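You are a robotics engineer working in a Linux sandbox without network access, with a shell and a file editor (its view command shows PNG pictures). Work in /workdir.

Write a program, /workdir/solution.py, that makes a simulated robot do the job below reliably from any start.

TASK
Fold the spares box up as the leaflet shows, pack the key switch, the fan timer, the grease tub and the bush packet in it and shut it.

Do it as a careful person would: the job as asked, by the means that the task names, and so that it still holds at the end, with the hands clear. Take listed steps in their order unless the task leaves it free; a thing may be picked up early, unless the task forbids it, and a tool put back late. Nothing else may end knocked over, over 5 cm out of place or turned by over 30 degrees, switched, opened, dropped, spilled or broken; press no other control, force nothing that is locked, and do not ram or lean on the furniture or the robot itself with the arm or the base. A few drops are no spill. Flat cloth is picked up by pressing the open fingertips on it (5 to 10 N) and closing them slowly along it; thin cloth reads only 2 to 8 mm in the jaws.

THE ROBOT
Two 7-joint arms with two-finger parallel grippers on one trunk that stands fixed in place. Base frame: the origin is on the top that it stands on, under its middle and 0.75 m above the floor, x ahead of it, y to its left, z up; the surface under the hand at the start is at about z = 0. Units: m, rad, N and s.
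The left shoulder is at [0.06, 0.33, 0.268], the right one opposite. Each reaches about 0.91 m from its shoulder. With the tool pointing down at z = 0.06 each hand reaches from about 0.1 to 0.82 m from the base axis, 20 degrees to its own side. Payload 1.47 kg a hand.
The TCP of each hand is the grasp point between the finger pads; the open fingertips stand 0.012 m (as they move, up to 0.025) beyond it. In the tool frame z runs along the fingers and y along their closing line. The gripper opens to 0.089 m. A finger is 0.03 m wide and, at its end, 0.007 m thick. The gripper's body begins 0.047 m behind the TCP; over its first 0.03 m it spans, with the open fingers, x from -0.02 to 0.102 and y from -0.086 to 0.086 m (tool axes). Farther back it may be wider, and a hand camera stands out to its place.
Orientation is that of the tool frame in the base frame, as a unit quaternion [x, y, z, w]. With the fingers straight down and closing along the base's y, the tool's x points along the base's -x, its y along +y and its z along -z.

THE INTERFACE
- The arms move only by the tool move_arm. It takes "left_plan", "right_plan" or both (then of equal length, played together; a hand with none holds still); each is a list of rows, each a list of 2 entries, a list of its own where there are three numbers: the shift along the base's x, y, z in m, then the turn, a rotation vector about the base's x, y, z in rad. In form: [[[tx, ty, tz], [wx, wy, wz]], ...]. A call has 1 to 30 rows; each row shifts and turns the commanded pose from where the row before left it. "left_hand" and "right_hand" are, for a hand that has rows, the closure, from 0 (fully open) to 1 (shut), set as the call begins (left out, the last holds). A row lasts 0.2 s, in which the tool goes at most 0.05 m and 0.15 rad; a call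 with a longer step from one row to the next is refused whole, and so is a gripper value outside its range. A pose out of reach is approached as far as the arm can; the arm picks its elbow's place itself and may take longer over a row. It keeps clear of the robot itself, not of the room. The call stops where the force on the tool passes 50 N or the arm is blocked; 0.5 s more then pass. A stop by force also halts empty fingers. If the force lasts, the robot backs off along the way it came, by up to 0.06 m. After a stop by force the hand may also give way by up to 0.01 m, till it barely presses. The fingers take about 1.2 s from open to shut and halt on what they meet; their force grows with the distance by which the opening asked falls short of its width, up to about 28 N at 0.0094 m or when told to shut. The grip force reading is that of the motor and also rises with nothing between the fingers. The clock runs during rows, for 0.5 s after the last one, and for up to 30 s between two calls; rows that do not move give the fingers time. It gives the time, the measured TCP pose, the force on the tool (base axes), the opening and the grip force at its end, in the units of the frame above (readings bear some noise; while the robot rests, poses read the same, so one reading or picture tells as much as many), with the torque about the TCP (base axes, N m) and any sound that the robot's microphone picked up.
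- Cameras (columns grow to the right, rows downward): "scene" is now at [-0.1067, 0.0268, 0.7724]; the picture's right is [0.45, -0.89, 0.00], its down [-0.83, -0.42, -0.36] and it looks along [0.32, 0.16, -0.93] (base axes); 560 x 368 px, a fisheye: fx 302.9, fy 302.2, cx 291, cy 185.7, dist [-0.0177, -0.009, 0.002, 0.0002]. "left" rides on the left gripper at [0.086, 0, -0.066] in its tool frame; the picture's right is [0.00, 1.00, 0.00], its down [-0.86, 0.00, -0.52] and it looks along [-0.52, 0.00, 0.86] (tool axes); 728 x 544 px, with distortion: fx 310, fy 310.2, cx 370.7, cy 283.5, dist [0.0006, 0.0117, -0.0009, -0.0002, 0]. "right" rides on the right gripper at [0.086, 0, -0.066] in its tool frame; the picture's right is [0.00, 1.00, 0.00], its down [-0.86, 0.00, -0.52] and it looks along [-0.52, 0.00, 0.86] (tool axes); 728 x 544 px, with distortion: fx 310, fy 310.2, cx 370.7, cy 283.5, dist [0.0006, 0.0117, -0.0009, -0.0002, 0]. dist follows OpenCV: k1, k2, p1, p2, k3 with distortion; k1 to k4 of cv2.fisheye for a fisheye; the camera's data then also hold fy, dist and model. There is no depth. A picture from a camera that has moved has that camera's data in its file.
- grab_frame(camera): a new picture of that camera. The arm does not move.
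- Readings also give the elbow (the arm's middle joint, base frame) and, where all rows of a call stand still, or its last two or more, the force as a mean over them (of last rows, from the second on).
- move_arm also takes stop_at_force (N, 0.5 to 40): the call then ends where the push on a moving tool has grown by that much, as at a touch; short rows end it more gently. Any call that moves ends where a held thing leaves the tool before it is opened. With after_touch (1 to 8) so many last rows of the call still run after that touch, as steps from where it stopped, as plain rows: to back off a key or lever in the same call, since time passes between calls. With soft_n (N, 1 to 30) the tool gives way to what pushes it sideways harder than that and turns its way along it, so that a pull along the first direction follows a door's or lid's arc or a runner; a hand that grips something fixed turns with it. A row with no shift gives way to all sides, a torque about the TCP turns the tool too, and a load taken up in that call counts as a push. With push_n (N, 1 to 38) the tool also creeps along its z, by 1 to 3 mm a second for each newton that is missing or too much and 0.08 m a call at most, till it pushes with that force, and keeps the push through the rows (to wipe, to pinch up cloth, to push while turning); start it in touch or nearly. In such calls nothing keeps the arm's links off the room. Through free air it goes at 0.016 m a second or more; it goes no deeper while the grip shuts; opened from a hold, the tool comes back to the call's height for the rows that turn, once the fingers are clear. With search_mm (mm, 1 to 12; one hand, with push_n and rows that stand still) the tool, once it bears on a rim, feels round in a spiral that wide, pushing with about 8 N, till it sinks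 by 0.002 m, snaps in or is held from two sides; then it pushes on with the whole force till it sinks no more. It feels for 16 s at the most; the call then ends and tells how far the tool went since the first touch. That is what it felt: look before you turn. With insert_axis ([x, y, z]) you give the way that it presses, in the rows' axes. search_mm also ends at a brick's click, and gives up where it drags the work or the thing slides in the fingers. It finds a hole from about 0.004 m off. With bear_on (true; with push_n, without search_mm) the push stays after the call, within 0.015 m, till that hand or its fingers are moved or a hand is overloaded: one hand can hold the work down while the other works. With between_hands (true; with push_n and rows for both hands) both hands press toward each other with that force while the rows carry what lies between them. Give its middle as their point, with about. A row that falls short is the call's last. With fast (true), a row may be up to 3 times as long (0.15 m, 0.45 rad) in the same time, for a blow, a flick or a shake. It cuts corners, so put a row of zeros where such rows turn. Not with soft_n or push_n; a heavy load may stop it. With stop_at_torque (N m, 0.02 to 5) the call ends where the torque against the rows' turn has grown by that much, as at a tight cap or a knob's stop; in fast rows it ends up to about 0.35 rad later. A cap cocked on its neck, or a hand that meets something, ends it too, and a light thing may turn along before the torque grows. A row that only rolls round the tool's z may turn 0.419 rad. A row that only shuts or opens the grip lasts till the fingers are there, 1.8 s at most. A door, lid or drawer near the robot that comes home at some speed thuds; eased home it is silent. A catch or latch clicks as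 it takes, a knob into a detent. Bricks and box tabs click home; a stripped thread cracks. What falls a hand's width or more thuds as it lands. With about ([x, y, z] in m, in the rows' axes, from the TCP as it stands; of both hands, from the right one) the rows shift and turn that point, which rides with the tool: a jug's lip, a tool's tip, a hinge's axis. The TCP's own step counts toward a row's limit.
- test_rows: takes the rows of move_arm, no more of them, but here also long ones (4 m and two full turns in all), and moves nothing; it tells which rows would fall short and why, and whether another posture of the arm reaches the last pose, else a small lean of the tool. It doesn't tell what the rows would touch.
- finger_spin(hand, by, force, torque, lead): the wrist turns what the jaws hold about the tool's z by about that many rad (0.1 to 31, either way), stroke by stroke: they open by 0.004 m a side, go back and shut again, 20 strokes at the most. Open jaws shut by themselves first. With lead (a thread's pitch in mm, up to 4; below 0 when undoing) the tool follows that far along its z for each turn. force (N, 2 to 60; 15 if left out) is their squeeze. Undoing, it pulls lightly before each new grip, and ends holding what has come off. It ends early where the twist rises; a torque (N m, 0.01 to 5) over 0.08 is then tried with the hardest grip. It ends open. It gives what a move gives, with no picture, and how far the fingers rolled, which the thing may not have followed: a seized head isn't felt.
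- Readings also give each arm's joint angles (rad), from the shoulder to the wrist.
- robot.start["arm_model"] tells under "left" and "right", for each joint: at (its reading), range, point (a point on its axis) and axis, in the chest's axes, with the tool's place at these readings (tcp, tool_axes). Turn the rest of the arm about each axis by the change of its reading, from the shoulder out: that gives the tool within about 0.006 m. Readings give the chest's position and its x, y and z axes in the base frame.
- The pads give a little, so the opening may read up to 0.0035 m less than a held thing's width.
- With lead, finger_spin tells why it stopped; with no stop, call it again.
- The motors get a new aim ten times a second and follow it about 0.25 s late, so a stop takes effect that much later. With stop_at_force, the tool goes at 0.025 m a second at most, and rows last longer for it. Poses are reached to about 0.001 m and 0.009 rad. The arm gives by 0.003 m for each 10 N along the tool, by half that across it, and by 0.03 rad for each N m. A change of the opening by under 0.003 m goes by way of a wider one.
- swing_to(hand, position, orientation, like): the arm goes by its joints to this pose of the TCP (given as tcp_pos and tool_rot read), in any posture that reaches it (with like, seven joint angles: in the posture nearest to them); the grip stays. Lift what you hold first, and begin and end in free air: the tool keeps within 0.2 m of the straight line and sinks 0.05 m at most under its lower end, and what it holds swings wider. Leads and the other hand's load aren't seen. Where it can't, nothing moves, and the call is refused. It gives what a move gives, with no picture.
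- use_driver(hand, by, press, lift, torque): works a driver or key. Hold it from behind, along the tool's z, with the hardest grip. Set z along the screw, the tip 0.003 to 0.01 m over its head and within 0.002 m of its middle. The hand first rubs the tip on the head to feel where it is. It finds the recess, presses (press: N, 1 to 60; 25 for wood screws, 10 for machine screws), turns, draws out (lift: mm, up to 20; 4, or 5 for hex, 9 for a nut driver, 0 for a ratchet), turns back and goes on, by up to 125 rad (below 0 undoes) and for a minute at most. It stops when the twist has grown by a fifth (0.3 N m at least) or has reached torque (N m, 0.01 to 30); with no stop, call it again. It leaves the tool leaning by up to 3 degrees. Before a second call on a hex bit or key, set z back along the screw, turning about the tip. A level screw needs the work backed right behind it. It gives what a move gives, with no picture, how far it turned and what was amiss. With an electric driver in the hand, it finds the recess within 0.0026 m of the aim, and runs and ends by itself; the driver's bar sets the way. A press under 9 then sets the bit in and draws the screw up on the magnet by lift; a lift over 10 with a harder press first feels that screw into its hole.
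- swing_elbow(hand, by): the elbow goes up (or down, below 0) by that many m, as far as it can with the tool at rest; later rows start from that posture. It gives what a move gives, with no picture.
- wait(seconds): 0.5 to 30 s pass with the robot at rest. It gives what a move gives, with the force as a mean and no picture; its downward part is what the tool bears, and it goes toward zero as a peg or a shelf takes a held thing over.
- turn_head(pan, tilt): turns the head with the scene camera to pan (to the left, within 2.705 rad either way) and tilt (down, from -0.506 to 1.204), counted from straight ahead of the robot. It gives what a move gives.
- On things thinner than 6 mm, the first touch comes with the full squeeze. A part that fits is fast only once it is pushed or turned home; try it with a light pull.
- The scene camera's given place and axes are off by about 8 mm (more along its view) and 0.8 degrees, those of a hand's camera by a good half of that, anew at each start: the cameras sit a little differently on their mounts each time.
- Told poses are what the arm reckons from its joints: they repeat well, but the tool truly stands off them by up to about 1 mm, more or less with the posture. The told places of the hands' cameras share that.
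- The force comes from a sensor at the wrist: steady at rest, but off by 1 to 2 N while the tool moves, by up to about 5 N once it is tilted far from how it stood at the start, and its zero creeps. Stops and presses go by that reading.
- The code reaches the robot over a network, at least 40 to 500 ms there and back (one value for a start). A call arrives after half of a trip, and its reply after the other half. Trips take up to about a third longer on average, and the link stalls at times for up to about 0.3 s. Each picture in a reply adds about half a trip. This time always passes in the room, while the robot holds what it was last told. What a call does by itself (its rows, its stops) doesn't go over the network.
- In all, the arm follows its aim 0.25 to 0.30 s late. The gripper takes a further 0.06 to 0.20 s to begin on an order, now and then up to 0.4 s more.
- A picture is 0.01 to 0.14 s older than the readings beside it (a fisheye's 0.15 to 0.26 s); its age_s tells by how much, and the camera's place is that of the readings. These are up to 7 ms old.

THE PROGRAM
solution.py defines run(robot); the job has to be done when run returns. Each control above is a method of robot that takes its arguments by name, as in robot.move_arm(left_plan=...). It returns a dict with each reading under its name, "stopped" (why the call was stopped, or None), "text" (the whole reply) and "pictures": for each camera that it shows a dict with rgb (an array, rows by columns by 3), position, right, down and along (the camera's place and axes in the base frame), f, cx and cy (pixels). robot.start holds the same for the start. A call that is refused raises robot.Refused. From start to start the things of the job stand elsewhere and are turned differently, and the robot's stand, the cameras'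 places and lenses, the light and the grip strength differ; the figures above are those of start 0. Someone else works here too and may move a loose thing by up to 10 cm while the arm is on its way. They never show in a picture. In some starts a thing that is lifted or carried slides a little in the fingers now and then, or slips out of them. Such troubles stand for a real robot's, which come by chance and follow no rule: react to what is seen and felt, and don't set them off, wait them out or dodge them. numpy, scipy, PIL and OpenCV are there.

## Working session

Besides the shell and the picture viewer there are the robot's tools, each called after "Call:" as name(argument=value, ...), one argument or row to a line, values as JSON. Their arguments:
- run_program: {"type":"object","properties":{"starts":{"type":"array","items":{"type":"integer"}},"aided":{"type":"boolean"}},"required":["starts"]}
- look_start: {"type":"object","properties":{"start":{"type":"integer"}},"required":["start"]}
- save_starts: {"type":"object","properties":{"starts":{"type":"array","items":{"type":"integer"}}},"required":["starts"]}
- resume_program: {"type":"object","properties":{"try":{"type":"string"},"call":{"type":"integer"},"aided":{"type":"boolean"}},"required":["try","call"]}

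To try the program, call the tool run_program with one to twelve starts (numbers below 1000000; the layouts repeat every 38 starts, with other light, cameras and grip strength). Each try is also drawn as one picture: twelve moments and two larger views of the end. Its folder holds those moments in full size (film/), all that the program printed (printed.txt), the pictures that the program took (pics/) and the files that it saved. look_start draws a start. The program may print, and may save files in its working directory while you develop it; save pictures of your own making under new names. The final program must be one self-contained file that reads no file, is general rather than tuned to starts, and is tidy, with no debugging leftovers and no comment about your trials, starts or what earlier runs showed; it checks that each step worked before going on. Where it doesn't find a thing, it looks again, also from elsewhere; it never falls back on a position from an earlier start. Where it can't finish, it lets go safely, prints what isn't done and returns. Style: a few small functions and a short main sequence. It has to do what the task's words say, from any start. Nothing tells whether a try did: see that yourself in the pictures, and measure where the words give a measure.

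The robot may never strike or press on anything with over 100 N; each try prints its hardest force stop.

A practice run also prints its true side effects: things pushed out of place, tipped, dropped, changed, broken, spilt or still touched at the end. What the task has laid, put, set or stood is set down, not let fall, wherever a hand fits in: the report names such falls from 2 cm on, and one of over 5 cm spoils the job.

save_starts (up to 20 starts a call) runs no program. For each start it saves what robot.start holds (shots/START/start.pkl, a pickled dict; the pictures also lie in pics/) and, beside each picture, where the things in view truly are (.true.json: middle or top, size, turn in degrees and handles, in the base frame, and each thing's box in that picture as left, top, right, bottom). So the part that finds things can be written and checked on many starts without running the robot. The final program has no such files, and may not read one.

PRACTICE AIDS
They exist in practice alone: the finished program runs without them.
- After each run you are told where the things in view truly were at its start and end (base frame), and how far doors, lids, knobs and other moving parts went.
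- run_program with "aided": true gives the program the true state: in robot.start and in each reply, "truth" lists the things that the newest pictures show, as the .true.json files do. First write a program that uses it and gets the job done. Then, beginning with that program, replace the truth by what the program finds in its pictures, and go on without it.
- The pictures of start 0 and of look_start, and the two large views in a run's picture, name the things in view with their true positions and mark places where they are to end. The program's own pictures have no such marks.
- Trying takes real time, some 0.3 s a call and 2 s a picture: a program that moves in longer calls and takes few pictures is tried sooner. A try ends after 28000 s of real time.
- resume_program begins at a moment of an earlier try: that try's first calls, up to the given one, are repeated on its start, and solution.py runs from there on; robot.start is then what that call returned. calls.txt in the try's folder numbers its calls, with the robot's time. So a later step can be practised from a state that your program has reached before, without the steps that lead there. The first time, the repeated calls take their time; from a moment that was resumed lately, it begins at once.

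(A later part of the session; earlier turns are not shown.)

```bash
cd /workdir; cat src/20_vision.py src/28_bench.py src/90_main.py
```

```text
def mirrored(points):
    return [(-x, y) for x, y in points][::-1]


def across(points):
    return points + mirrored(points)


def paired(name, parent, outward, hinge, outline):
    return {'far ' + name: (parent.replace('side', 'far side'), outward, hinge, outline),
            'near ' + name: (parent.replace('side', 'near side'), 180 - outward, hinge, mirrored(outline))}


# The blank in the box frame (x away from the robot, y toward the front wall).
# Each panel: what it hangs on, the direction it points in, its hinge's distance and its outline.
PANELS = {
    'base': (None, 0, 0, across([(86.5, -71.5), (86.5, 71.5)])),
    **paired('side', 'base', 0, 86.5, [(86.5, -69), (131, -69), (131, 69), (86.5, 69)]),
    **paired('front ear', 'side', 90, 68, [(89, 68), (129, 68), (129, 106.5), (119, 126.3), (89, 126.3)]),
    **paired('back ear', 'side', -90, 68, [(89, -120.3), (119, -120.3), (129, -100.5), (129, -68), (89, -68)]),
    'front wall': ('base', 90, 71.5, across([(88, 71.5), (88, 117)])),
    'wall top': ('front wall', 90, 117, across([(88, 117), (84, 124)])),
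    'inner wall': ('wall top', 90, 124, across([(83.5, 124), (80.3, 166), (63, 166), (61, 169), (32, 169), (30, 166)])),
    'back wall': ('base', -90, 71.5, across([(88, -117), (88, -71.5)])),
    'lid': ('back wall', -90, 117, across([(82, -249.5), (82, -117)])),
    **paired('wing', 'lid', 0, 82, [(82, -242), (118.4, -228), (118.4, -162), (109, -146), (99, -133), (82, -123)]),
    'tuck': ('lid', -90, 249.5, across([(65.3, -285.5), (76.3, -249.5)])),
}
CARD = 3.0
ANGLES = range(1, 100, 8)
FRONT_STATES = [dict.fromkeys(('front wall', 'wall top', 'inner wall'), angle) for angle in ANGLES]
LID_STATES = [{'back wall': wall, 'lid': lid} for wall in ANGLES for lid in ANGLES]
STATES = {'front wall': FRONT_STATES, 'back wall': LID_STATES, 'lid': LID_STATES}


def ramp(values, low, high):
    return np.clip((values - low) / (high - low), 0, 1)


def rim(outline, spacing):
    """Points along an anticlockwise outline, with their outward normals."""
    points, normals = [], []
    for a, b in zip(np.array(outline), np.roll(outline, -1, 0)):
        length = np.linalg.norm(b - a)
        count = int(length / spacing) + 1
        points += [a + (b - a) * (i + 0.5) / count for i in range(count)]
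        normals += [turned((b - a) / length, -90)] * count
    return np.array(points), np.array(normals)


RIMS = {name: rim(panel[3], 4) for name, panel in PANELS.items()}


def panel_frames(box, folds):
    """For each panel the matrix that takes (x, y, off its middle plane, 1) to the base frame."""
    frames = {None: np.eye(4)}
    frames[None][:2, :2], frames[None][:3, 3] = turned(np.eye(2), -box[2]), [*box[:2], CARD / 2]
    for name, (parent, outward, hinge, _) in PANELS.items():
        out, bend = np.append(unit(outward), 0), np.eye(4)
        bend[:3, :3] = cv2.Rodrigues(np.array([out[1], -out[0], 0]) * np.radians(folds.get(name, 0.0)))[0]
        bend[:3, 3] = hinge * (out - bend[:3, :3] @ out)
        frames[name] = frames[parent] @ bend
    return frames


def on_panel(frame, xy, off=0.0):
    return np.asarray(xy, float) @ frame[:3, :2].T + off * frame[:3, 2] + frame[:3, 3]


class View:
    """A picture with its camera; mount corrects the camera's told place (mm) and axes (degrees)."""

    def __init__(self, picture, mount, name=None):
        self.name, self.camera, self.mount = name, picture, mount
        self.eye = 1000 * np.array(picture['position'])
        self.rgb = cv2.GaussianBlur(picture['rgb'].astype(np.float32), (0, 0), 0.7)
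        red, green, blue = np.log(self.rgb + 8).transpose(2, 0, 1)
        tint = np.dstack([red - blue, 2 * green - red - blue])
        self.light = self.rgb.max(2)
        greys = tint[(np.abs(tint).max(2) < 0.25) & (self.light > 90)]
        self.tint = tint - np.median(np.vstack([greys, np.zeros((500, 2), np.float32)]), 0)
        self.colour = np.linalg.norm(self.tint, axis=2)
        self.lines = ramp(self.light / (cv2.morphologyEx(self.light, cv2.MORPH_CLOSE, np.ones((9, 9))) + 1), 0.92, 0.6)
        self.white = ramp(self.colour, 0.42, 0.22) * ramp(self.light, 40, 60)
        self.wood = ramp(self.tint[..., 0], 0.22, 0.42) * (np.abs(self.tint[..., 1]) < 0.4)
        self.green = ramp(self.tint[..., 1], 0.25, 0.45) * (np.abs(self.tint[..., 0] + 0.25) < 0.45)

    def project(self, points):
        camera, k = self.camera, self.camera['dist']
        axes = cv2.Rodrigues(np.radians(self.mount[3:]))[0] @ [camera['right'], camera['down'], camera['along']]
        x, y, z = np.moveaxis((points - self.eye) @ axes.T + self.mount[:3], -1, 0)
        if camera['model'] == 'fisheye':
            angle = np.arctan2(np.hypot(x, y), z)
            scale = angle * np.polyval([*k[::-1], 1], angle ** 2) / (np.hypot(x, y) + 1e-9)
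            x, y = x * scale, y * scale
        else:
            x, y = np.clip([x, y] / np.maximum(z, 1), -2, 2)
            r2 = x * x + y * y
            scale = np.polyval([k[4], k[1], k[0], 1], r2) + 2 * (k[2] * y + k[3] * x)
            x, y = x * scale + k[3] * r2, y * scale + k[2] * r2
        return np.stack([camera['f'] * x + camera['cx'], camera['fy'] * y + camera['cy']], -1)

    def cover(self, polygons):
        mask = np.zeros(self.light.shape, np.float32)
        for polygon in polygons:
            cv2.fillPoly(mask, [np.round(16 * self.project(polygon)).astype(np.int32)], 1, shift=4)
        return mask


def sample(image, pixels):
    return cv2.remap(image, np.float32(pixels).reshape(len(pixels), -1, 2), None, cv2.INTER_LINEAR)


def find_edges(view, pixels, normals, reach):
    """Along each normal, the place where white card gives way to a colour, and whether there is one."""
    lines = pixels[:, None] + np.arange(-reach - 3, reach + 4)[:, None] * normals[:, None]
    white, colour, rgb = (sample(image, lines) for image in (view.white, view.colour, view.rgb))
    rise = colour[:, 5:-1] + colour[:, 6:] - colour[:, :-6] - colour[:, 1:-5]
    score = white[:, :-6] * white[:, 1:-5] * ramp(rise, 0.15, 0.6)
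    step = ramp(colour[:, 4:-2] - colour[:, 2:-4], -0.5, 0.5)
    best = np.argmax(score * step * (1 - 0.4 * np.abs(np.linspace(-1, 1, 2 * reach + 1))), 1)
    index = np.arange(len(pixels))
    window = rgb[index[:, None], best[:, None] + np.arange(7)]
    window -= window[:, -1:].copy()
    share = np.einsum('ijk,ik->ij', window, window[:, 0]) / (np.sum(window[:, 0] ** 2, 1)[:, None] + 1)
    offset = best - reach - 3.5 + np.clip(share, 0, 1).sum(1)
    return pixels + offset[:, None] * normals, score[index, best] > 0.3


def match_outline(view, box, folds, reach):
    """Pairs the box's expected silhouette with the picture's edges, but not on faces that the table tints."""
    frames = panel_frames(box, folds)
    faces = {name: CARD / 2 * np.sign((view.eye - frames[name][:3, 3]) @ frames[name][:3, 2]) for name in PANELS}
    outlines = {name: on_panel(frames[name], PANELS[name][3], faces[name]) for name in PANELS}
    tinted = [name for name in PANELS if faces[name] < 0 and frames[name][2, 2] > -0.3]
    cover, matches = view.cover(outlines.values()) + view.cover(map(outlines.get, tinted)), {}
    for name, (points, outward) in RIMS.items():
        pixels, along, beyond = (view.project(on_panel(frames[name], p, faces[name]))
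                                 for p in (points, points + turned(outward, 90), points + outward))
        normals = turned(along - pixels, 90) / (np.linalg.norm(along - pixels, axis=1)[:, None] + 1e-9)
        normals *= np.sign(np.sum(normals * (beyond - pixels), 1))[:, None]
        inside, *outside = sample(cover, pixels[:, None] + np.array([[-3], [3], [6]]) * normals[:, None]).T
        shown = (np.abs(inside - 1) < 0.1) & (sum(outside) < 0.1) & (sample(view.light, pixels)[:, 0] > 35)
        edges, found = find_edges(view, pixels, normals, reach)
        matches[name] = (faces[name], shown, found, edges, normals)
    return matches


def fit_box(views, box, folds, slack):
    """Fits the box's place and folds and, within slack, the mounts; also gives the share of the outline that fits."""
    names, mounts = [name for name in folds if folds[name]], {view.name: view.mount for view in views}
    start = np.concatenate([box, [folds[name] for name in names], *mounts.values()])
    spread = np.array([50, 50, 15] + [4] * len(names) + ([slack] * 3 + [slack / 10] * 3) * len(mounts))

    def unpack(values):
        fitted = dict(zip(mounts, values[3 + len(names):].reshape(-1, 6)))
        for view in views:
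            view.mount = fitted[view.name]
        return values[:3], {**folds, **dict(zip(names, values[3:]))}

    def misses(values):
        frames, gaps = panel_frames(*unpack(values)), []
        for view, matches in zip(views, pairings):
            points = np.vstack([on_panel(frames[name], RIMS[name][0], matches[name][0]) for name in PANELS])
            shown, found, edges, normals = (np.concatenate([m[i] for m in matches.values()]) for i in (1, 2, 3, 4))
            gaps.append(np.where(found, np.sum((edges - view.project(points)) * normals, 1), 99)[shown])
        return np.concatenate(gaps)

    values = start
    for reach in (22, 14, 8, 4, 4):
        pairings = [match_outline(view, *unpack(values), reach) for view in views]
        slopes = np.transpose([misses(values + 0.01 * step) - misses(values) for step in np.diag(spread)]) / 0.01
        for scale in (reach / 2, reach / 4, reach / 5):
            gaps = misses(values)
            weighted = slopes.T / (1 + (gaps / scale) ** 2) ** 2 / 4
            values = values - spread * np.linalg.solve(weighted @ slopes + np.eye(len(spread)),
                                                       weighted @ gaps + (values - start) / spread)
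    gaps = misses(values)
    return *unpack(values), np.sum(np.abs(gaps) < 2) / max(len(gaps), 80)


def ear_angle(views, box, folds, name):
    """The angle at which the views show the dark cut edge along the top of an ear."""
    edge = np.array([point for point, outward in zip(*RIMS[name]) if outward[0] * np.sign(point[0]) > 0.5])

    def merit(angle):
        points = on_panel(panel_frames(box, {**folds, name: angle})[name], edge)
        return sum(sample(view.lines, view.project(points))[:, 0] @ (np.abs(edge[:, 1]) - 68) for view in views)

    return max(range(-30, 116, 2), key=merit)


def likeliest_folds(views, box, folds, trials):
    """The folds as expected, unless one of the trials suits the views clearly better."""
    def merit(trial):
        matches = [match for view in views for match in match_outline(view, box, trial, 4).values()]
        return sum(np.sum(shown * (2 * found - 1)) for _, shown, found, _, _ in matches)

    trials = [{**folds, **trial} for trial in trials]
    merits = np.array([merit(trial) for trial in trials])
    log('scan', merit(folds), merits if len(merits) < 20 else merits.max())
    return trials[merits.argmax()] if merits.max() > merit(folds) + 10 else folds


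class Bench:
    """What the robot knows: the box's place and folds, the free room, and how its cameras sit."""

    def __init__(self, arms):
        self.arms, self.box, self.folds, self.tray, self.room = arms, None, {}, None, None
        self.mounts = {camera: np.zeros(6) for camera in (LEFT, RIGHT, 'scene')}

    def view(self, camera):
        return View(self.arms.robot.grab_frame(camera=camera)['pictures'][camera], self.mounts[camera], camera)

    def pose(self, xy, z, azimuth, lean=(0, 0)):
        return place(self.box, xy, z, azimuth, lean)

    def leaning(self, hand, spots, lean=(0, 0), toward=None):
        """Adds to the lean till the wrist is far enough from its own base at these spots of the box frame."""
        away = np.array(spots) - turned(BASES[hand] - self.box[:2], -self.box[2])
        toward = away.mean(0) if toward is None else np.array(toward) * np.sign(away.mean(0) @ toward)
        leans = lean + np.arange(28)[:, None] * toward / np.linalg.norm(toward)
        wrists = away + WRIST * np.sin(np.radians(leans))[:, None]
        return leans[np.minimum(np.linalg.norm(wrists, axis=2).min(1), NEAREST).argmax()]

    def survey(self):
        """Looks over the whole table from several places."""
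        arms, views = self.arms, []
        arms.play({hand: [arms.raised(hand, HIGH), np.array([min(pose[0], 320), pose[1], HIGH, *pose[3:]])]
                   for hand, pose in arms.aim.items()}, width=0)
        arms.reply.update(arms.robot.turn_head(pan=0.0, tilt=1.2))
        for x, y, azimuth in ((280, 260, -150), (330, 340, 0), (300, 120, 0)):
            arms.hover({RIGHT: np.array([x, -y, HIGH, -azimuth, 0, 0]), LEFT: np.array([x, y, HIGH, azimuth, 0, 0])},
                       by_joints=not views)
            views += [self.view(camera) for camera in (LEFT, RIGHT, 'scene')[:2 + (y > 300)]]
        self.box, self.tray = search_box(views, self.folds), search_tray(views)
        self.room = free_room([view for view in views if view.camera['model'] != 'fisheye'],
                              self.box, self.folds, self.tray)
        log('survey', self.box, true_box(), self.tray)

    def update(self, views, name='', slack=1):
        """Takes the box's place, and the named fold, from the views; tells whether the box could be made out."""
        states = STATES.get(name, [{name: angle} for angle in ANGLES])

        def fit(guess):
            box, folds, quality = fit_box(views, guess, self.folds, slack)
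            if name.endswith(' ear'):
                folds[name] = ear_angle(views, box, folds, name)
            elif name:
                box, folds, quality = fit_box(views, box, likeliest_folds(views, box, folds, states), slack / 2)
            report(self, box, folds, quality)
            return box, folds, quality

        fits = [fit(self.box)]
        if fits[0][2] < 0.75:
            fits.append(fit(search_box(views, self.folds)))
        box, folds, quality = max(fits, key=lambda found: found[2])
        if quality > 0.6:
            self.box = box
            self.folds.update({part: folds[part] for part in states[0] if part})
        return quality > 0.6

    def glance(self):
        """Finds the flat blank from where the hands are, even with a camera that is not yet calibrated."""
        return any(self.update([self.view(hand)], slack=3) for hand in (RIGHT, LEFT))

    def look(self, name=''):
        """Looks at the box with both hands from above, and measures the named fold."""
        for _ in range(3):
            self.arms.hover({LEFT: self.pose((0, 55), HIGH, 90), RIGHT: self.pose((0, -155), HIGH, -90)})
            if self.update([self.view(LEFT), self.view(RIGHT)], name):
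                return
            self.survey()
        raise Unfinished('the box cannot be made out')

    def calibrate(self, hand):
        """Finds how the hand's camera sits from views of the flat blank from all round."""
        side, views = 1 if hand == LEFT else -1, []
        for azimuth in (90, -30, -150):
            self.arms.hover({OTHER[hand]: self.pose((20, -50 - 240 * side), HIGH, -90 * side),
                             hand: self.pose((max(10, 305 - self.box[0]), -50 + 30 * side), 190, azimuth * side)})
            views.append(self.view(hand))
        box, _, quality = fit_box(views, self.box, {}, slack=3)
        log('calibrate', hand, views[0].mount * [1, 1, 1, 10, 10, 10], box, true_box(), 100 * quality)
        if quality > 0.6:
            self.box, self.mounts[hand] = box, views[0].mount
        return quality > 0.6


def fold_box(bench):
    for name in ('far side', 'near side'):
        fold(bench, name, fold_side, 87, 82)
    for name in ('near back ear', 'far back ear', 'far front ear', 'near front ear'):
        fold(bench, name, fold_ear, 91, 86)
    fold(bench, 'front wall', roll_front, 90, 230, ('wall top', 'inner wall'))
    fold(bench, 'far wing', fold_wing, 90, 80)
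    fold(bench, 'tuck', fold_tuck, 82, 68)
    fold(bench, 'near wing', fold_wing, 90, 80)
    fold(bench, 'back wall', lift_lid, 20, 15, ['lid'])
    fold(bench, 'back wall', raise_back, 44, 30)


def run(robot):
    bench = Bench(Arms(robot))
    try:
        prepare(bench)
        fold_box(bench)
        for name in THINGS:
            pack(bench, name)
        fold(bench, 'lid', shut_lid, 91, 165, ['back wall'])
    except Unfinished as trouble:
        log('NOT DONE', trouble)
        print('Not done:', trouble)
```

```bash
cd /workdir; cat src/24_table.py src/26_things.py src/40_pack.py; cat dev/shim.py dev/mk.sh dev/sum.sh dev/e13.py dev/e14.py dev/raw.py
```

```text
CELL = 4.0
GROUND = np.dstack(np.meshgrid(np.arange(-200, 700, CELL), np.arange(-800, 900, CELL), 0.0, indexing='ij'))
TRAY, TRAY_FLOOR = np.array(across([(100, -100), (100, 100)])), 8.0
BLANK = np.vstack([rim(panel[3], 40)[0] for panel in PANELS.values()])
FLAT_ROOM = np.vstack([BLANK, [(171, -45), (171, 45), (0, 207)]])
SIDED_ROOM = np.vstack([BLANK[BLANK[:, 0] < 119], [(140, -110), (140, 110), (-171, -40), (-171, 40), (0, 207)]])
WALLED = np.vstack([rim(across([(88, -248), (88, 73)]), 25)[0], rim(PANELS['tuck'][3], 40)[0],
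                    [(0, 95), (-118, -162), (-118, -228)]])
FAR_WING_ROOM = np.vstack([WALLED, [(118, -162), (118, -228), (155, -178)]])
NEAR_WING_ROOM = np.vstack([WALLED, [(-155, -178), (-25, -325), (100, 0), (100, -175)]])


def from_above(views, pick, z=0):
    """The most that any view shows of something at each cell of the table, at height z."""
    return np.max([sample(np.float32(pick(view)), view.project(GROUND + [0, 0, z])) for view in views], 0)


def box_outlines(folds):
    frames = panel_frames([0, 0, 0], folds)
    return [on_panel(frames[name], panel[3])[:, :2] for name, panel in PANELS.items()]


def footprint(outlines, frame, corner=GROUND[0, 0, :2], shape=GROUND.shape[:2]):
    mask = np.zeros(shape, np.float32)
    for outline in outlines:
        cells = (frame[:2] + turned(outline, frame[2]) - corner) / CELL
        cv2.fillPoly(mask, [np.round(cells[:, ::-1]).astype(np.int32)], 1)
    return mask


def search_shape(evidence, outlines, yaws, margin=5, allowed=np.abs(GROUND[..., 0] - 220) <= 240):
    """The place on the table where a shape best fills the evidence for it, with none around it, and how well."""
    found = []
    for yaw in yaws:
        shape = footprint(outlines, np.array([0, 0, yaw]), -82 * CELL, (165, 165))
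        border = cv2.dilate(shape, np.ones((2 * margin + 1,) * 2)) - shape
        score = cv2.filter2D(evidence, -1, (shape - 2 * border) / shape.sum(), borderType=cv2.BORDER_CONSTANT)
        score[~allowed] = -np.inf
        found.append((score.max(), *GROUND.reshape(-1, 3)[score.argmax(), :2], yaw))
    return np.array(max(found)[1:]), max(found)[0]


def search_box(views, folds):
    evidence = np.where(from_above(views, lambda v: v.wood) > 0.5, -1, from_above(views, lambda v: v.white))
    return search_shape(evidence, box_outlines(folds), range(-180, 180, 3))[0]


def search_tray(views):
    green, wood = (from_above(views, pick, TRAY_FLOOR) for pick in (lambda v: v.green, lambda v: v.wood))
    return search_shape(green - 0.3 * wood * (1 - green), [0.94 * TRAY], range(0, 90, 2))[0]


def free_room(views, box, folds, tray):
    """For each cell, how far the nearest of the other things on the table is (below 0 within one)."""
    own = cv2.dilate(footprint(box_outlines(folds), box), np.ones((7, 7))) > 0
    coloured = from_above(views, lambda v: (v.colour > 0.3) & (v.wood < 0.1)) > 0.5
    upright = (from_above(views, lambda v: v.white) > 0.5) & (GROUND[..., 0] > 390) & ~own
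    taken = (coloured | upright) & (from_above(views, lambda v: v.wood) < 0.95)
    taken = ndimage.binary_closing(ndimage.binary_opening(taken, iterations=2), iterations=6)
    taken |= footprint([0.94 * TRAY], tray) > 0
    return CELL * (ndimage.distance_transform_edt(~taken) - ndimage.distance_transform_edt(taken)) - 12


def spread_out(points, places):
    """Points of the box frame in the base frame, for each of many places of the box."""
    flat = np.asarray(points, float) @ [1, 1j]
    moved = flat * np.exp(1j * np.radians(places[..., 2:])) + places[..., :1] + 1j * places[..., 1:2]
    return np.stack([moved.real, moved.imag], -1)


def clearance(room, points, places):
    cells = np.clip((spread_out(points, places) - GROUND[0, 0, :2]) / CELL + 0.5, 0, np.array(room.shape) - 1)
    return room[cells[..., 0].astype(int), cells[..., 1].astype(int)].min(-1)


def best_place(room, points, wish):
    """A place with room for these points of the box frame: as near to the wished one as may be."""
    places = np.stack(np.meshgrid(np.arange(240, 380, 5), np.arange(-260, 261, 5), np.arange(-15, 16, 5)), -1)
    places = places.reshape(-1, 3).astype(float)
    cost = 8 * np.maximum(6 - clearance(room, points, places), 0) + np.abs(places - [*wish, 0]) @ [1, 0.5, 3]
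    return places[cost.argmin()]


def slide_path(room, start, goal):
    """A short way for the flat blank that keeps it off the other things, as many places."""
    def lay(stops):
        ends = np.concatenate([np.broadcast_to(start, (len(stops), 1, 3)), stops,
                               np.broadcast_to(goal, (len(stops), 1, 3))], 1)
        return np.concatenate([np.linspace(ends[:, i], ends[:, i + 1], 17, axis=1)[:, 1:] for i in range(3)], 1)

    random, best = np.random.default_rng(0), np.linspace(start, goal, 4)[1:3]
    for scatter in (90, 90, 60, 40, 25, 15):
        stops = best + random.normal(size=(400, 2, 3)) * [scatter, scatter, scatter / 3]
        stops[0] = best
        paths = lay(stops)
        steps = np.linalg.norm(np.diff(paths, axis=1, prepend=np.broadcast_to(start, (400, 1, 3))) * [1, 1, 2], axis=2)
        trouble = np.maximum(20 - clearance(room, BLANK, paths), 0) + np.maximum(120 - paths[..., 0], 0) / 4
        best = stops[np.argmin(np.sum(steps * (1 + (trouble / 8) ** 2), 1))]
    return np.vstack([start, lay(best[None])[0]])


def oblong(length, width):
    return across([(length / 2, -width / 2), (length / 2, width / 2)])


def pale(view):
    return ramp(view.colour, 0.28, 0.16) * ramp(view.light / (cv2.blur(view.light, (75, 75)) + 1), 1.0, 1.2)


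def keys(view):
    return cv2.dilate(np.maximum(pale(view), ramp(-view.tint[..., 1], 0.2, 0.4)), np.ones((3, 3)))


def yellow(view):
    return ramp(view.tint @ [-0.35, 1], 0.01, 0.07) * ramp(view.tint @ [1, -1], 0.03, 0.12)


def blue(view):
    matt = ramp(-view.tint[..., 0] - np.abs(view.tint[..., 1]), 0.1, 0.25)
    return np.maximum(matt, ndimage.binary_fill_holes(ndimage.binary_closing(matt > 0.5, iterations=6)))


# What marks a thing's top, the top's outline and height, the turn after which it looks the same,
# the thing's width between the jaws and its place in the box.
Thing = namedtuple('Thing', 'marks outline height period width slot')
THINGS = {
    'key switch': Thing(keys, oblong(64, 16), 26, 180, 26, (-56, -12)),
    'fan timer': Thing(pale, oblong(40, 40), 18, 90, 44, (-5, -38)),
    'grease tub': Thing(yellow, 21 * unit(np.arange(0, 360, 15)).T, 27, 30, 46, (-5, 19)),
    'bush packet': Thing(blue, oblong(53, 33), 18, 180, 36, (51, -10)),
}


def search_thing(views, thing, around, radius):
    """The place of a thing's top within the radius, or None where the views don't show one."""
    evidence = from_above(views, thing.marks, TRAY_FLOOR + thing.height)
    allowed = distance(GROUND[..., :2], around[:2]) < radius
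    found, merit = search_shape(evidence, [thing.outline], range(0, thing.period, 5), 2, allowed)
    log('  thing', found, 100 * merit)
    return found if merit > 0.3 else None


def still_there(view, thing, found):
    evidence = from_above([view], thing.marks, TRAY_FLOOR + thing.height)
    merit = search_shape(evidence, [thing.outline], found[2:], 0, distance(GROUND[..., :2], found[:2]) < 6)[1]
    log('  still', 100 * merit)
    return merit > 0.68


CARRY = 72.0


def grip_on(found, azimuth, z):
    return np.array([*found[:2], z, azimuth, *lean_off(LEFT, found[:2])])


def grip_azimuths(found, period):
    """The ways in which the left hand can take a thing; first those with room for its camera and level jaws."""
    def cost(azimuth):
        room = distance(np.array([*BASES.values(), (0, 0)]), found[:2] + 100 * unit(azimuth)).min()
        return max(200 - room, 0) + abs(azimuth - 90) / 10 + abs(lean_off(LEFT, found[:2]) @ unit(azimuth + 90))

    azimuths = np.arange(found[2] % period - 180, 180, period)
    return sorted(azimuths[(np.abs(azimuths) < 130) & (np.abs(azimuths - heading(LEFT, found[:2])) < 155)], key=cost)


def find_thing(bench, thing, around, attempt):
    """Looks for a thing near a place, from another side at each attempt."""
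    bearing = heading(LEFT, around[:2])
    spot = BASES[LEFT] + max(distance(around[:2], BASES[LEFT]) + 40, 240) * unit(bearing)
    azimuth = min(bearing + (0, -70, 60)[attempt % 3], 120)
    bench.arms.hover({LEFT: np.array([min(spot[0], 380), spot[1], HIGH, azimuth, 0, 0]),
                      RIGHT: bench.pose((20, -290), HIGH, -90)})
    return search_thing([bench.view(LEFT)], thing, around, 230)


def reach_for(bench, thing, found, attempt):
    """Brings the left hand down over a thing, looking again on the way; gives the pose to grip it in."""
    for turn in range(4):
        if found is None:
            break
        azimuths = grip_azimuths(found, thing.period)
        above = grip_on(found, azimuths[attempt % len(azimuths)], 130)
        bench.arms.travel({LEFT: above}, z=130, width=thing.width + 22)
        found = search_thing([bench.view(LEFT)], thing, found, 150)
        if found is None:
            break
        twist = (found[2] - above[3] + thing.period / 2) % thing.period - thing.period / 2
        shift = distance(found[:2], above[:2])
        if shift < 20 and abs(twist) < 20:
            bench.arms.move(LEFT, grip_on(found, above[3] + twist, 54))
            if still_there(bench.view(LEFT), thing, found) or turn > 1 and shift < 6:
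                on_tray = np.abs(turned(found[:2] - bench.tray[:2], -bench.tray[2])).max() < 100
                return grip_on(found, above[3] + twist, 6 + (TRAY_FLOOR if on_tray else CARD))
    return None


def holds(arms, width):
    return abs(arms.width(LEFT) - width) < 7


def take(arms, grip, width):
    """Grips a thing of this width from above and lifts it; tells whether it is in the jaws."""
    arms.touch(LEFT, grip + [0, 0, np.hypot(*grip[4:]) / 4, 0, 0, 0], force=4, step=5)
    log('down', grip, arms.pose(LEFT)[2], arms.force(LEFT))
    if arms.pose(LEFT)[2] < grip[2] + 8:
        arms.move(LEFT, *[arms.aim[LEFT]] * 5, width=0)
        log('grip', arms.width(LEFT), arms.force(LEFT))
        if holds(arms, width):
            arms.move(LEFT, arms.raised(LEFT, CARRY), step=15)
            return holds(arms, width)
        let_go(arms, LEFT, width + 22)
    return False


def set_down(arms, pose, width):
    """Carries what the left hand holds to the pose and lets go once it stands there; tells whether it does."""
    way = np.linspace(arms.aim[LEFT], [*pose[:2], CARRY, *pose[3:]], 7)[1:]
    arrived = arms.move(LEFT, *[kept_off(LEFT, point) for point in way[:-1]], way[-1], step=30)
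    log('carried', arms.width(LEFT), arms.force(LEFT), arms.pose(LEFT))
    if arrived and holds(arms, width):
        arms.touch(LEFT, pose - [0, 0, 9, 0, 0, 0], force=4, step=5)
        log('set', arms.pose(LEFT)[2] - pose[2], arms.width(LEFT), arms.force(LEFT)); snap(arms, LEFT)
        if holds(arms, width) and arms.pose(LEFT)[2] < pose[2] + 12:
            let_go(arms, LEFT, arms.width(LEFT) + 8)
            return True
    arms.lift(LEFT, CARRY)
    return False


def pack(bench, name):
    """Puts one thing in its place in the box."""
    arms, thing, around = bench.arms, THINGS[name], bench.tray
    for attempt in range(7):
        mark(bench, name)
        grip, packed = reach_for(bench, thing, find_thing(bench, thing, around, attempt), attempt), False
        truly(name, grip)
        if grip is not None and take(arms, grip, thing.width):
            packed = set_down(arms, bench.pose(thing.slot, CARD + 6, 90, (0, grip[4:] @ unit(grip[3]))), thing.width)
            if not packed and holds(arms, thing.width):
                set_down(arms, grip, thing.width)
            around = arms.pose(LEFT)
        arms.lift(LEFT, HIGH)
        bench.look()
        truly(name, bench.pose(thing.slot, 0, 90))
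        if packed:
            return
    raise Unfinished(f'the {name} could not be packed')

# ---- development shim
import json, pickle, base64, zlib, traceback
np.set_printoptions(precision=1, suppress=True, linewidth=170)
LOG = open('log.txt', 'w', buffering=1); RAW = open('raw.txt', 'w', buffering=1)
CALLS = [0]; CLOCK = [0]; TRUTH = {}; FRESH = {}
def log(*a):
    print(f'[{CALLS[0]}]', *[np.round(x, 1) if isinstance(x, (float, np.floating, np.ndarray)) else x for x in a], file=LOG)
class Spy:
    def __init__(s, r, first=0): s.r = r; s.start = r.start; s.Refused = r.Refused; CALLS[0] = first; s.note(r.start)
    def note(s, r):
        CLOCK[0] = r.get('clock', CLOCK[0])
        for t in r.get('truth') or []: TRUTH[t['name'].replace('spares box ', '')] = t; FRESH[t['name'].replace('spares box ', '')] = CALLS[0]
    def __getattr__(s, name):
        def f(**kw):
            r = getattr(s.r, name)(**kw); CALLS[0] += 1; s.note(r)
            print(json.dumps(dict({k: v for k, v in r.items() if k not in ('pictures', 'text', 'arm_model')}, call=CALLS[0], name=name, opts={k: v for k, v in kw.items() if 'plan' not in k}), default=lambda o: o.tolist()), file=RAW)
            if name != 'grab_frame':
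                for l in r['text'].split('\n'):
                    if l and not l.startswith(('clock', 'left_', 'right_', 'chest', 'head', 'left joints', 'right joints')) and 'changed by as much as was asked' not in l and 'stops so far' not in l: log('  >', l[:200])
            return r
        return f
SHORT = {'left side': 'far side', 'right side': 'near side', 'left front ear': 'far front ear', 'right front ear': 'near front ear', 'left back ear': 'far back ear', 'right back ear': 'near back ear', 'front wall': 'front wall', 'wall top': 'wall top', 'inner wall': 'inner wall',
         'back wall': 'back wall', 'lid': 'lid', 'left lid wing': 'far wing', 'right lid wing': 'near wing', 'lid flap': 'tuck'}
def abbr(n): return ''.join(w[0] for w in n.split()).upper()
def true_folds(age=3): return {SHORT[n]: t['now'] for n, t in TRUTH.items() if n in SHORT and CALLS[0] - FRESH[n] <= age}
def snap(arms, cam):
    arms.robot.grab_frame(camera=cam)
    log('   snap', true_box(), *[f'{abbr(n)}={a:.0f}' for n, a in sorted(true_folds(0).items()) if abs(a) > 0.9 and n in ('back wall', 'lid', 'tuck', 'far wing', 'near wing', 'wall top')])
def true_box():
    t = TRUTH.get('spares box')
    return np.array([t['centre'][0] * 1000, t['centre'][1] * 1000, t['yaw'] % 360 - 180]) if t else np.zeros(3)
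def report(bench, box, folds, quality):
    T = true_folds(); err = box - true_box(); err[2] = (err[2] + 180) % 360 - 180
    log(f'  fit q={100 * quality:.0f}', box, 'err', err if TRUTH else '', *[f'{abbr(n)}={folds.get(n, 0):.0f}/{T[n]:.0f}' if n in T else f'{abbr(n)}={folds[n]:.0f}' for n in PANELS if folds.get(n) or abs(T.get(n, 0)) > 2])
def mark(bench, name):
    log('==', name, f't={CLOCK[0]:.0f}')
    state = dict(bench.__dict__, arms=None, room=np.clip(bench.room, -120, 120).astype(np.int8), aim=bench.arms.aim)
    open(f'state_{CALLS[0]}.txt', 'w').write(base64.b64encode(zlib.compress(pickle.dumps(state))).decode())
def restored(robot, call, text):
    bench = Bench(Arms(Spy(robot, call))); state = pickle.loads(zlib.decompress(base64.b64decode(text))); state.pop('aim')
    bench.__dict__.update(state, arms=bench.arms, room=state['room'].astype(float)); return bench
def truly(name, pose):
    t = TRUTH.get(name)
    if t and pose is not None:
        d = turned(np.array(t['centre'][:2]) * 1000 - pose[:2], -pose[3]); per = THINGS[name].period
        log('  truly', name, 'along/across', d, 'yaw', (t['yaw'] - pose[3] + per / 2) % per - per / 2, 'z', t['foot_top_z'], 'tilt', t['tilt'], 'age', CALLS[0] - FRESH[name])
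#!/bin/bash
# mk.sh            : whole program with logging
# mk.sh eN TRY CALL: dev/eN.py defines go(bench); resumes from the state marked at CALL of TRY
cd /workdir; cat src/*.py dev/shim.py > solution.py
if [ -z "$1" ]; then printf '\n_run = run\ndef run(robot):\n    _run(Spy(robot))\n' >> solution.py
elif [ -z "$2" ]; then cat dev/$1.py >> solution.py; printf '\ndef run(robot):\n    go(Bench(Arms(Spy(robot))))\n' >> solution.py
else cat dev/$1.py >> solution.py; printf '\ndef run(robot):\n    go(restored(robot, %s, "%s"))\n' $3 "$(cat runs/$2/state_$3.txt)" >> solution.py; fi
python3 -c "import ast;ast.parse(open('solution.py').read())"
#!/bin/bash
# sum.sh RUN: one paragraph per start: steps with times, replies, outcome
for d in /workdir/runs/$1_*; do echo "--- ${d##*/}"; grep -E "==|DONE|  >|Error" $d/log.txt | sed -E 's/out of reach, approached as far as the arm can: row [0-9]+ \(row [0-9]+:/OOR/; s/; the commanded pose.*//; s/ +/ /g; s/== //; s/stopped in row [0-9]+/stop/; s/the force on the tool/F/' | grep -v -E "${2:-xxxx}" | cut -c1-95 | awk '{printf "%s|", $0} END {print ""}' | cut -c1-${3:-1500}; done
def go(bench):
    prepare(bench)
    folded = False
    try:
        fold_box(bench); folded = True
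    except Unfinished as trouble:
        log('NOT DONE', trouble)
        if not bench.folds.get('far side'): return
    try:
        for name in THINGS if folded else ['bush packet']:
            pack(bench, name)
        if folded: fold(bench, 'lid', shut_lid, 91, 165, ['back wall']); log('DONE')
    except Unfinished as trouble:
        log('NOT DONE', trouble)
def go(bench):
    arms, hand, name, along = bench.arms, RIGHT, 'near wing', -165
    make = lambda r, z, lean: bench.pose((-(r + HALF_FINGER), along), z, 180, lean)
    root, length = 82, 36.4; edge = root + length
    def reach(pose): return -turned(pose[:2] - bench.box[:2], -bench.box[2])[0] - HALF_FINGER
    log('lean needed', bench.leaning(hand, [(-150, along)], toward=(0, 1)))
    hold(bench, LEFT, make(edge + 9, 7, (0, -20)), (35, -120), 70, (15, 3))
    for lean, preload, down, step in [((0, -20), 10, 0.3, 3), ((0, -20), 10, -2, 3), ((0, -20), 6, -2, 3), ((0, -20), 14, -2, 3), ((6, -20), 10, -2, 3),
                                ((0, 0), 10, 0.3, 3), ((0, 0), 10, -2, 3), ((0, 0), 6, -2, 3), ((0, 0), 14, -2, 3), ((6, 0), 10, -2, 3), ((-3, 0), 10, -2, 3)]:
        at = lambda r, z: make(r, z, lean)
        arms.move(hand, at(edge + 9, 10)); arms.touch(hand, at(edge + 9, -4), step=2); table = arms.pose(hand)[2]
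        arms.move(hand, at(edge + 9, table + 0.3), at(edge - 1, table + 0.3), step=3)
        arms.press(hand, [-preload, 0, 2 if down > 0 else 7], rounds=5)
        p0, a0 = arms.pose(hand), arms.aim[hand].copy(); f0 = arms.force(hand); out = []
        arm = reach(a0) - root; low = a0[2]
        arms.move(hand, *[at(root + r, low + z) for r, z in arm * unit(np.arange(3, 22, 3)).T], step=6)
        for _ in range(5):
            out.append(f'({-arms.force(hand)[0]:.0f},{arms.force(hand)[2]:.1f},r{reach(arms.pose(hand)) - edge:.1f},z{arms.pose(hand)[2] - table:.1f})')
            if -arms.force(hand)[0] < 2: break
            arms.move(hand, *[arms.aim[hand]] * 4)
        arms.robot.grab_frame(camera='right')
        log('trial', lean, preload, down, 'table', table, 'r', reach(p0) - edge, 'z', p0[2] - table, 'aim', reach(a0) - edge, a0[2] - table, f0, *out, true_folds().get(name))
        arms.move(hand, at(edge + 9, 14), step=6); arms.robot.grab_frame(camera='right'); log('  rest', true_folds().get(name), true_box())
import sys,json,numpy as np
np.set_printoptions(precision=1,suppress=True,linewidth=200)
run,a,b=sys.argv[1],int(sys.argv[2]),int(sys.argv[3])
for l in open(f'/workdir/runs/{run}/raw.txt'):
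    r=json.loads(l)
    if a<=r['call']<=b and 'left_tcp_pos' in r:
        print(r['call'],r['name'],r['opts'],r['clock'],(r.get('stopped') or '')[:30])
        for h in sys.argv[4:] or ('left','right'): print('   ',h,np.array(r[h+'_tcp_pos'])*1000,np.array(r[h+'_contact_force']),round(r[h+'_width']*1000,1),np.round(r[h+'_joint angles'],2).tolist())
```

```bash
cd /workdir; ls runs | tail -20; df -h . | tail -1
```

```text
041_start29
041_start3
041_start31
041_start33
041_start7
041_start9
042_start15
042_start2
042_start22
042_start29
042_start31
042_start37
043_start37
044_start0
044_start13
044_start15
044_start22
044_start23
044_start29
044_start31
/dev/vda        252G  3.3G   78G   5% /
```

```bash
cd /workdir
awk '/== lid/{p=1} p' runs/044_start22/log.txt | cut -c1-220 | head -60; ls runs/044_start22/pics | tail -30
```

```text
[502] == lid t=894
[508] pressed [-2.7  0.9 16. ] [363.9  57.9  46.   89.3   4.8  12.6]
[509] bear [-3.5  1.6 18.4] [363.9  57.8  46.   89.3   4.8  12.6]
[511] under [0.4 0.4 0.5] [ 320.7 -221.3  100.9  -90.6   -0.   -40. ]
[512] behind [0.3 0.1 0.3]
[513] upright [ 0.4 -2.6  0.1]
[514]    snap [333. -21.   0.] BW=91 L=21 NW=87 T=78 WT=87
[515] lower 58 [ 0.3 -2.1  1.8] [-1.8  1.4 17.4]
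[516]    snap [333. -21.  -1.] BW=91 FW=91 L=56 NW=87 T=78 WT=87
[518] lower 64 [ 0.2 -1.2  2.3] [ 0.8 -0.3  0.3]
[519]    snap [333. -20.  -1.] BW=91 L=62 NW=87 T=78 WT=87
[521] lower 80 [-5.4 -8.7 16.5] [1.9 3.3 0. ]
[522]    snap [332. -26.  -2.] BW=91 L=73 NW=87 T=83 WT=87
[524] pressed [ 0.7 -0.6  4.2] 55.7
[529] scan -104 67
[529]   fit q=66 [330.3 -31.6  -2.5] err [-2.7 -6.6 -0.5] FS=89 NS=88 FFE=90/90 NFE=90/90 FBE=94 NBE=92 FW=90/89 WT=97/87 IW=97/92 BW=67/51 L=32/45 FW=97/91 NW=86/87 T=84/67
[529] scan -118 122
[529]   fit q=78 [   6.8 -369.  -116.8] err [-326.2 -344.  -114.8] FS=89 NS=89 FFE=85/90 NFE=88/90 FBE=94 NBE=92 FW=90/89 WT=94/87 IW=94/92 BW=97/51 L=17/45 FW=91/91 NW=85/87 T=82/67
[529] == lid t=934
[530]   > left hand out of reach, approached as far as the arm can: row 11 (row 11: the arm would meet the other arm; short by 0.023 m and 0.017 rad)
[530]   > stopped in row 12 (left hand): the force on the tool passed its limit at 50 N (the readings are from after the stop) (hand on the other arm); the commanded pose is now the measured one
[531]   > right hand out of reach, approached as far as the arm can: row 3 (row 3: the arm would meet the robot's body; short by 0.0 m and 0.07 rad)
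[532]   > right hand out of reach, approached as far as the arm can: row 2 (row 2: the arm would meet the robot's body; short by 0.0 m and 0.367 rad)
[532] NOT DONE a hand did not get to its place
525_left.json
525_left.png
531_left.json
531_left.png
532_right.json
532_right.png
535_left.json
535_left.png
538_left.json
538_left.png
541_left.json
541_left.png
547_left.json
547_left.png
552_left.json
552_left.png
553_right.json
553_right.png
565_left.json
565_left.png
567_left.json
567_left.png
571_left.json
571_left.png
574_left.json
574_left.png
580_left.json
580_left.png
581_right.json
581_right.png
```

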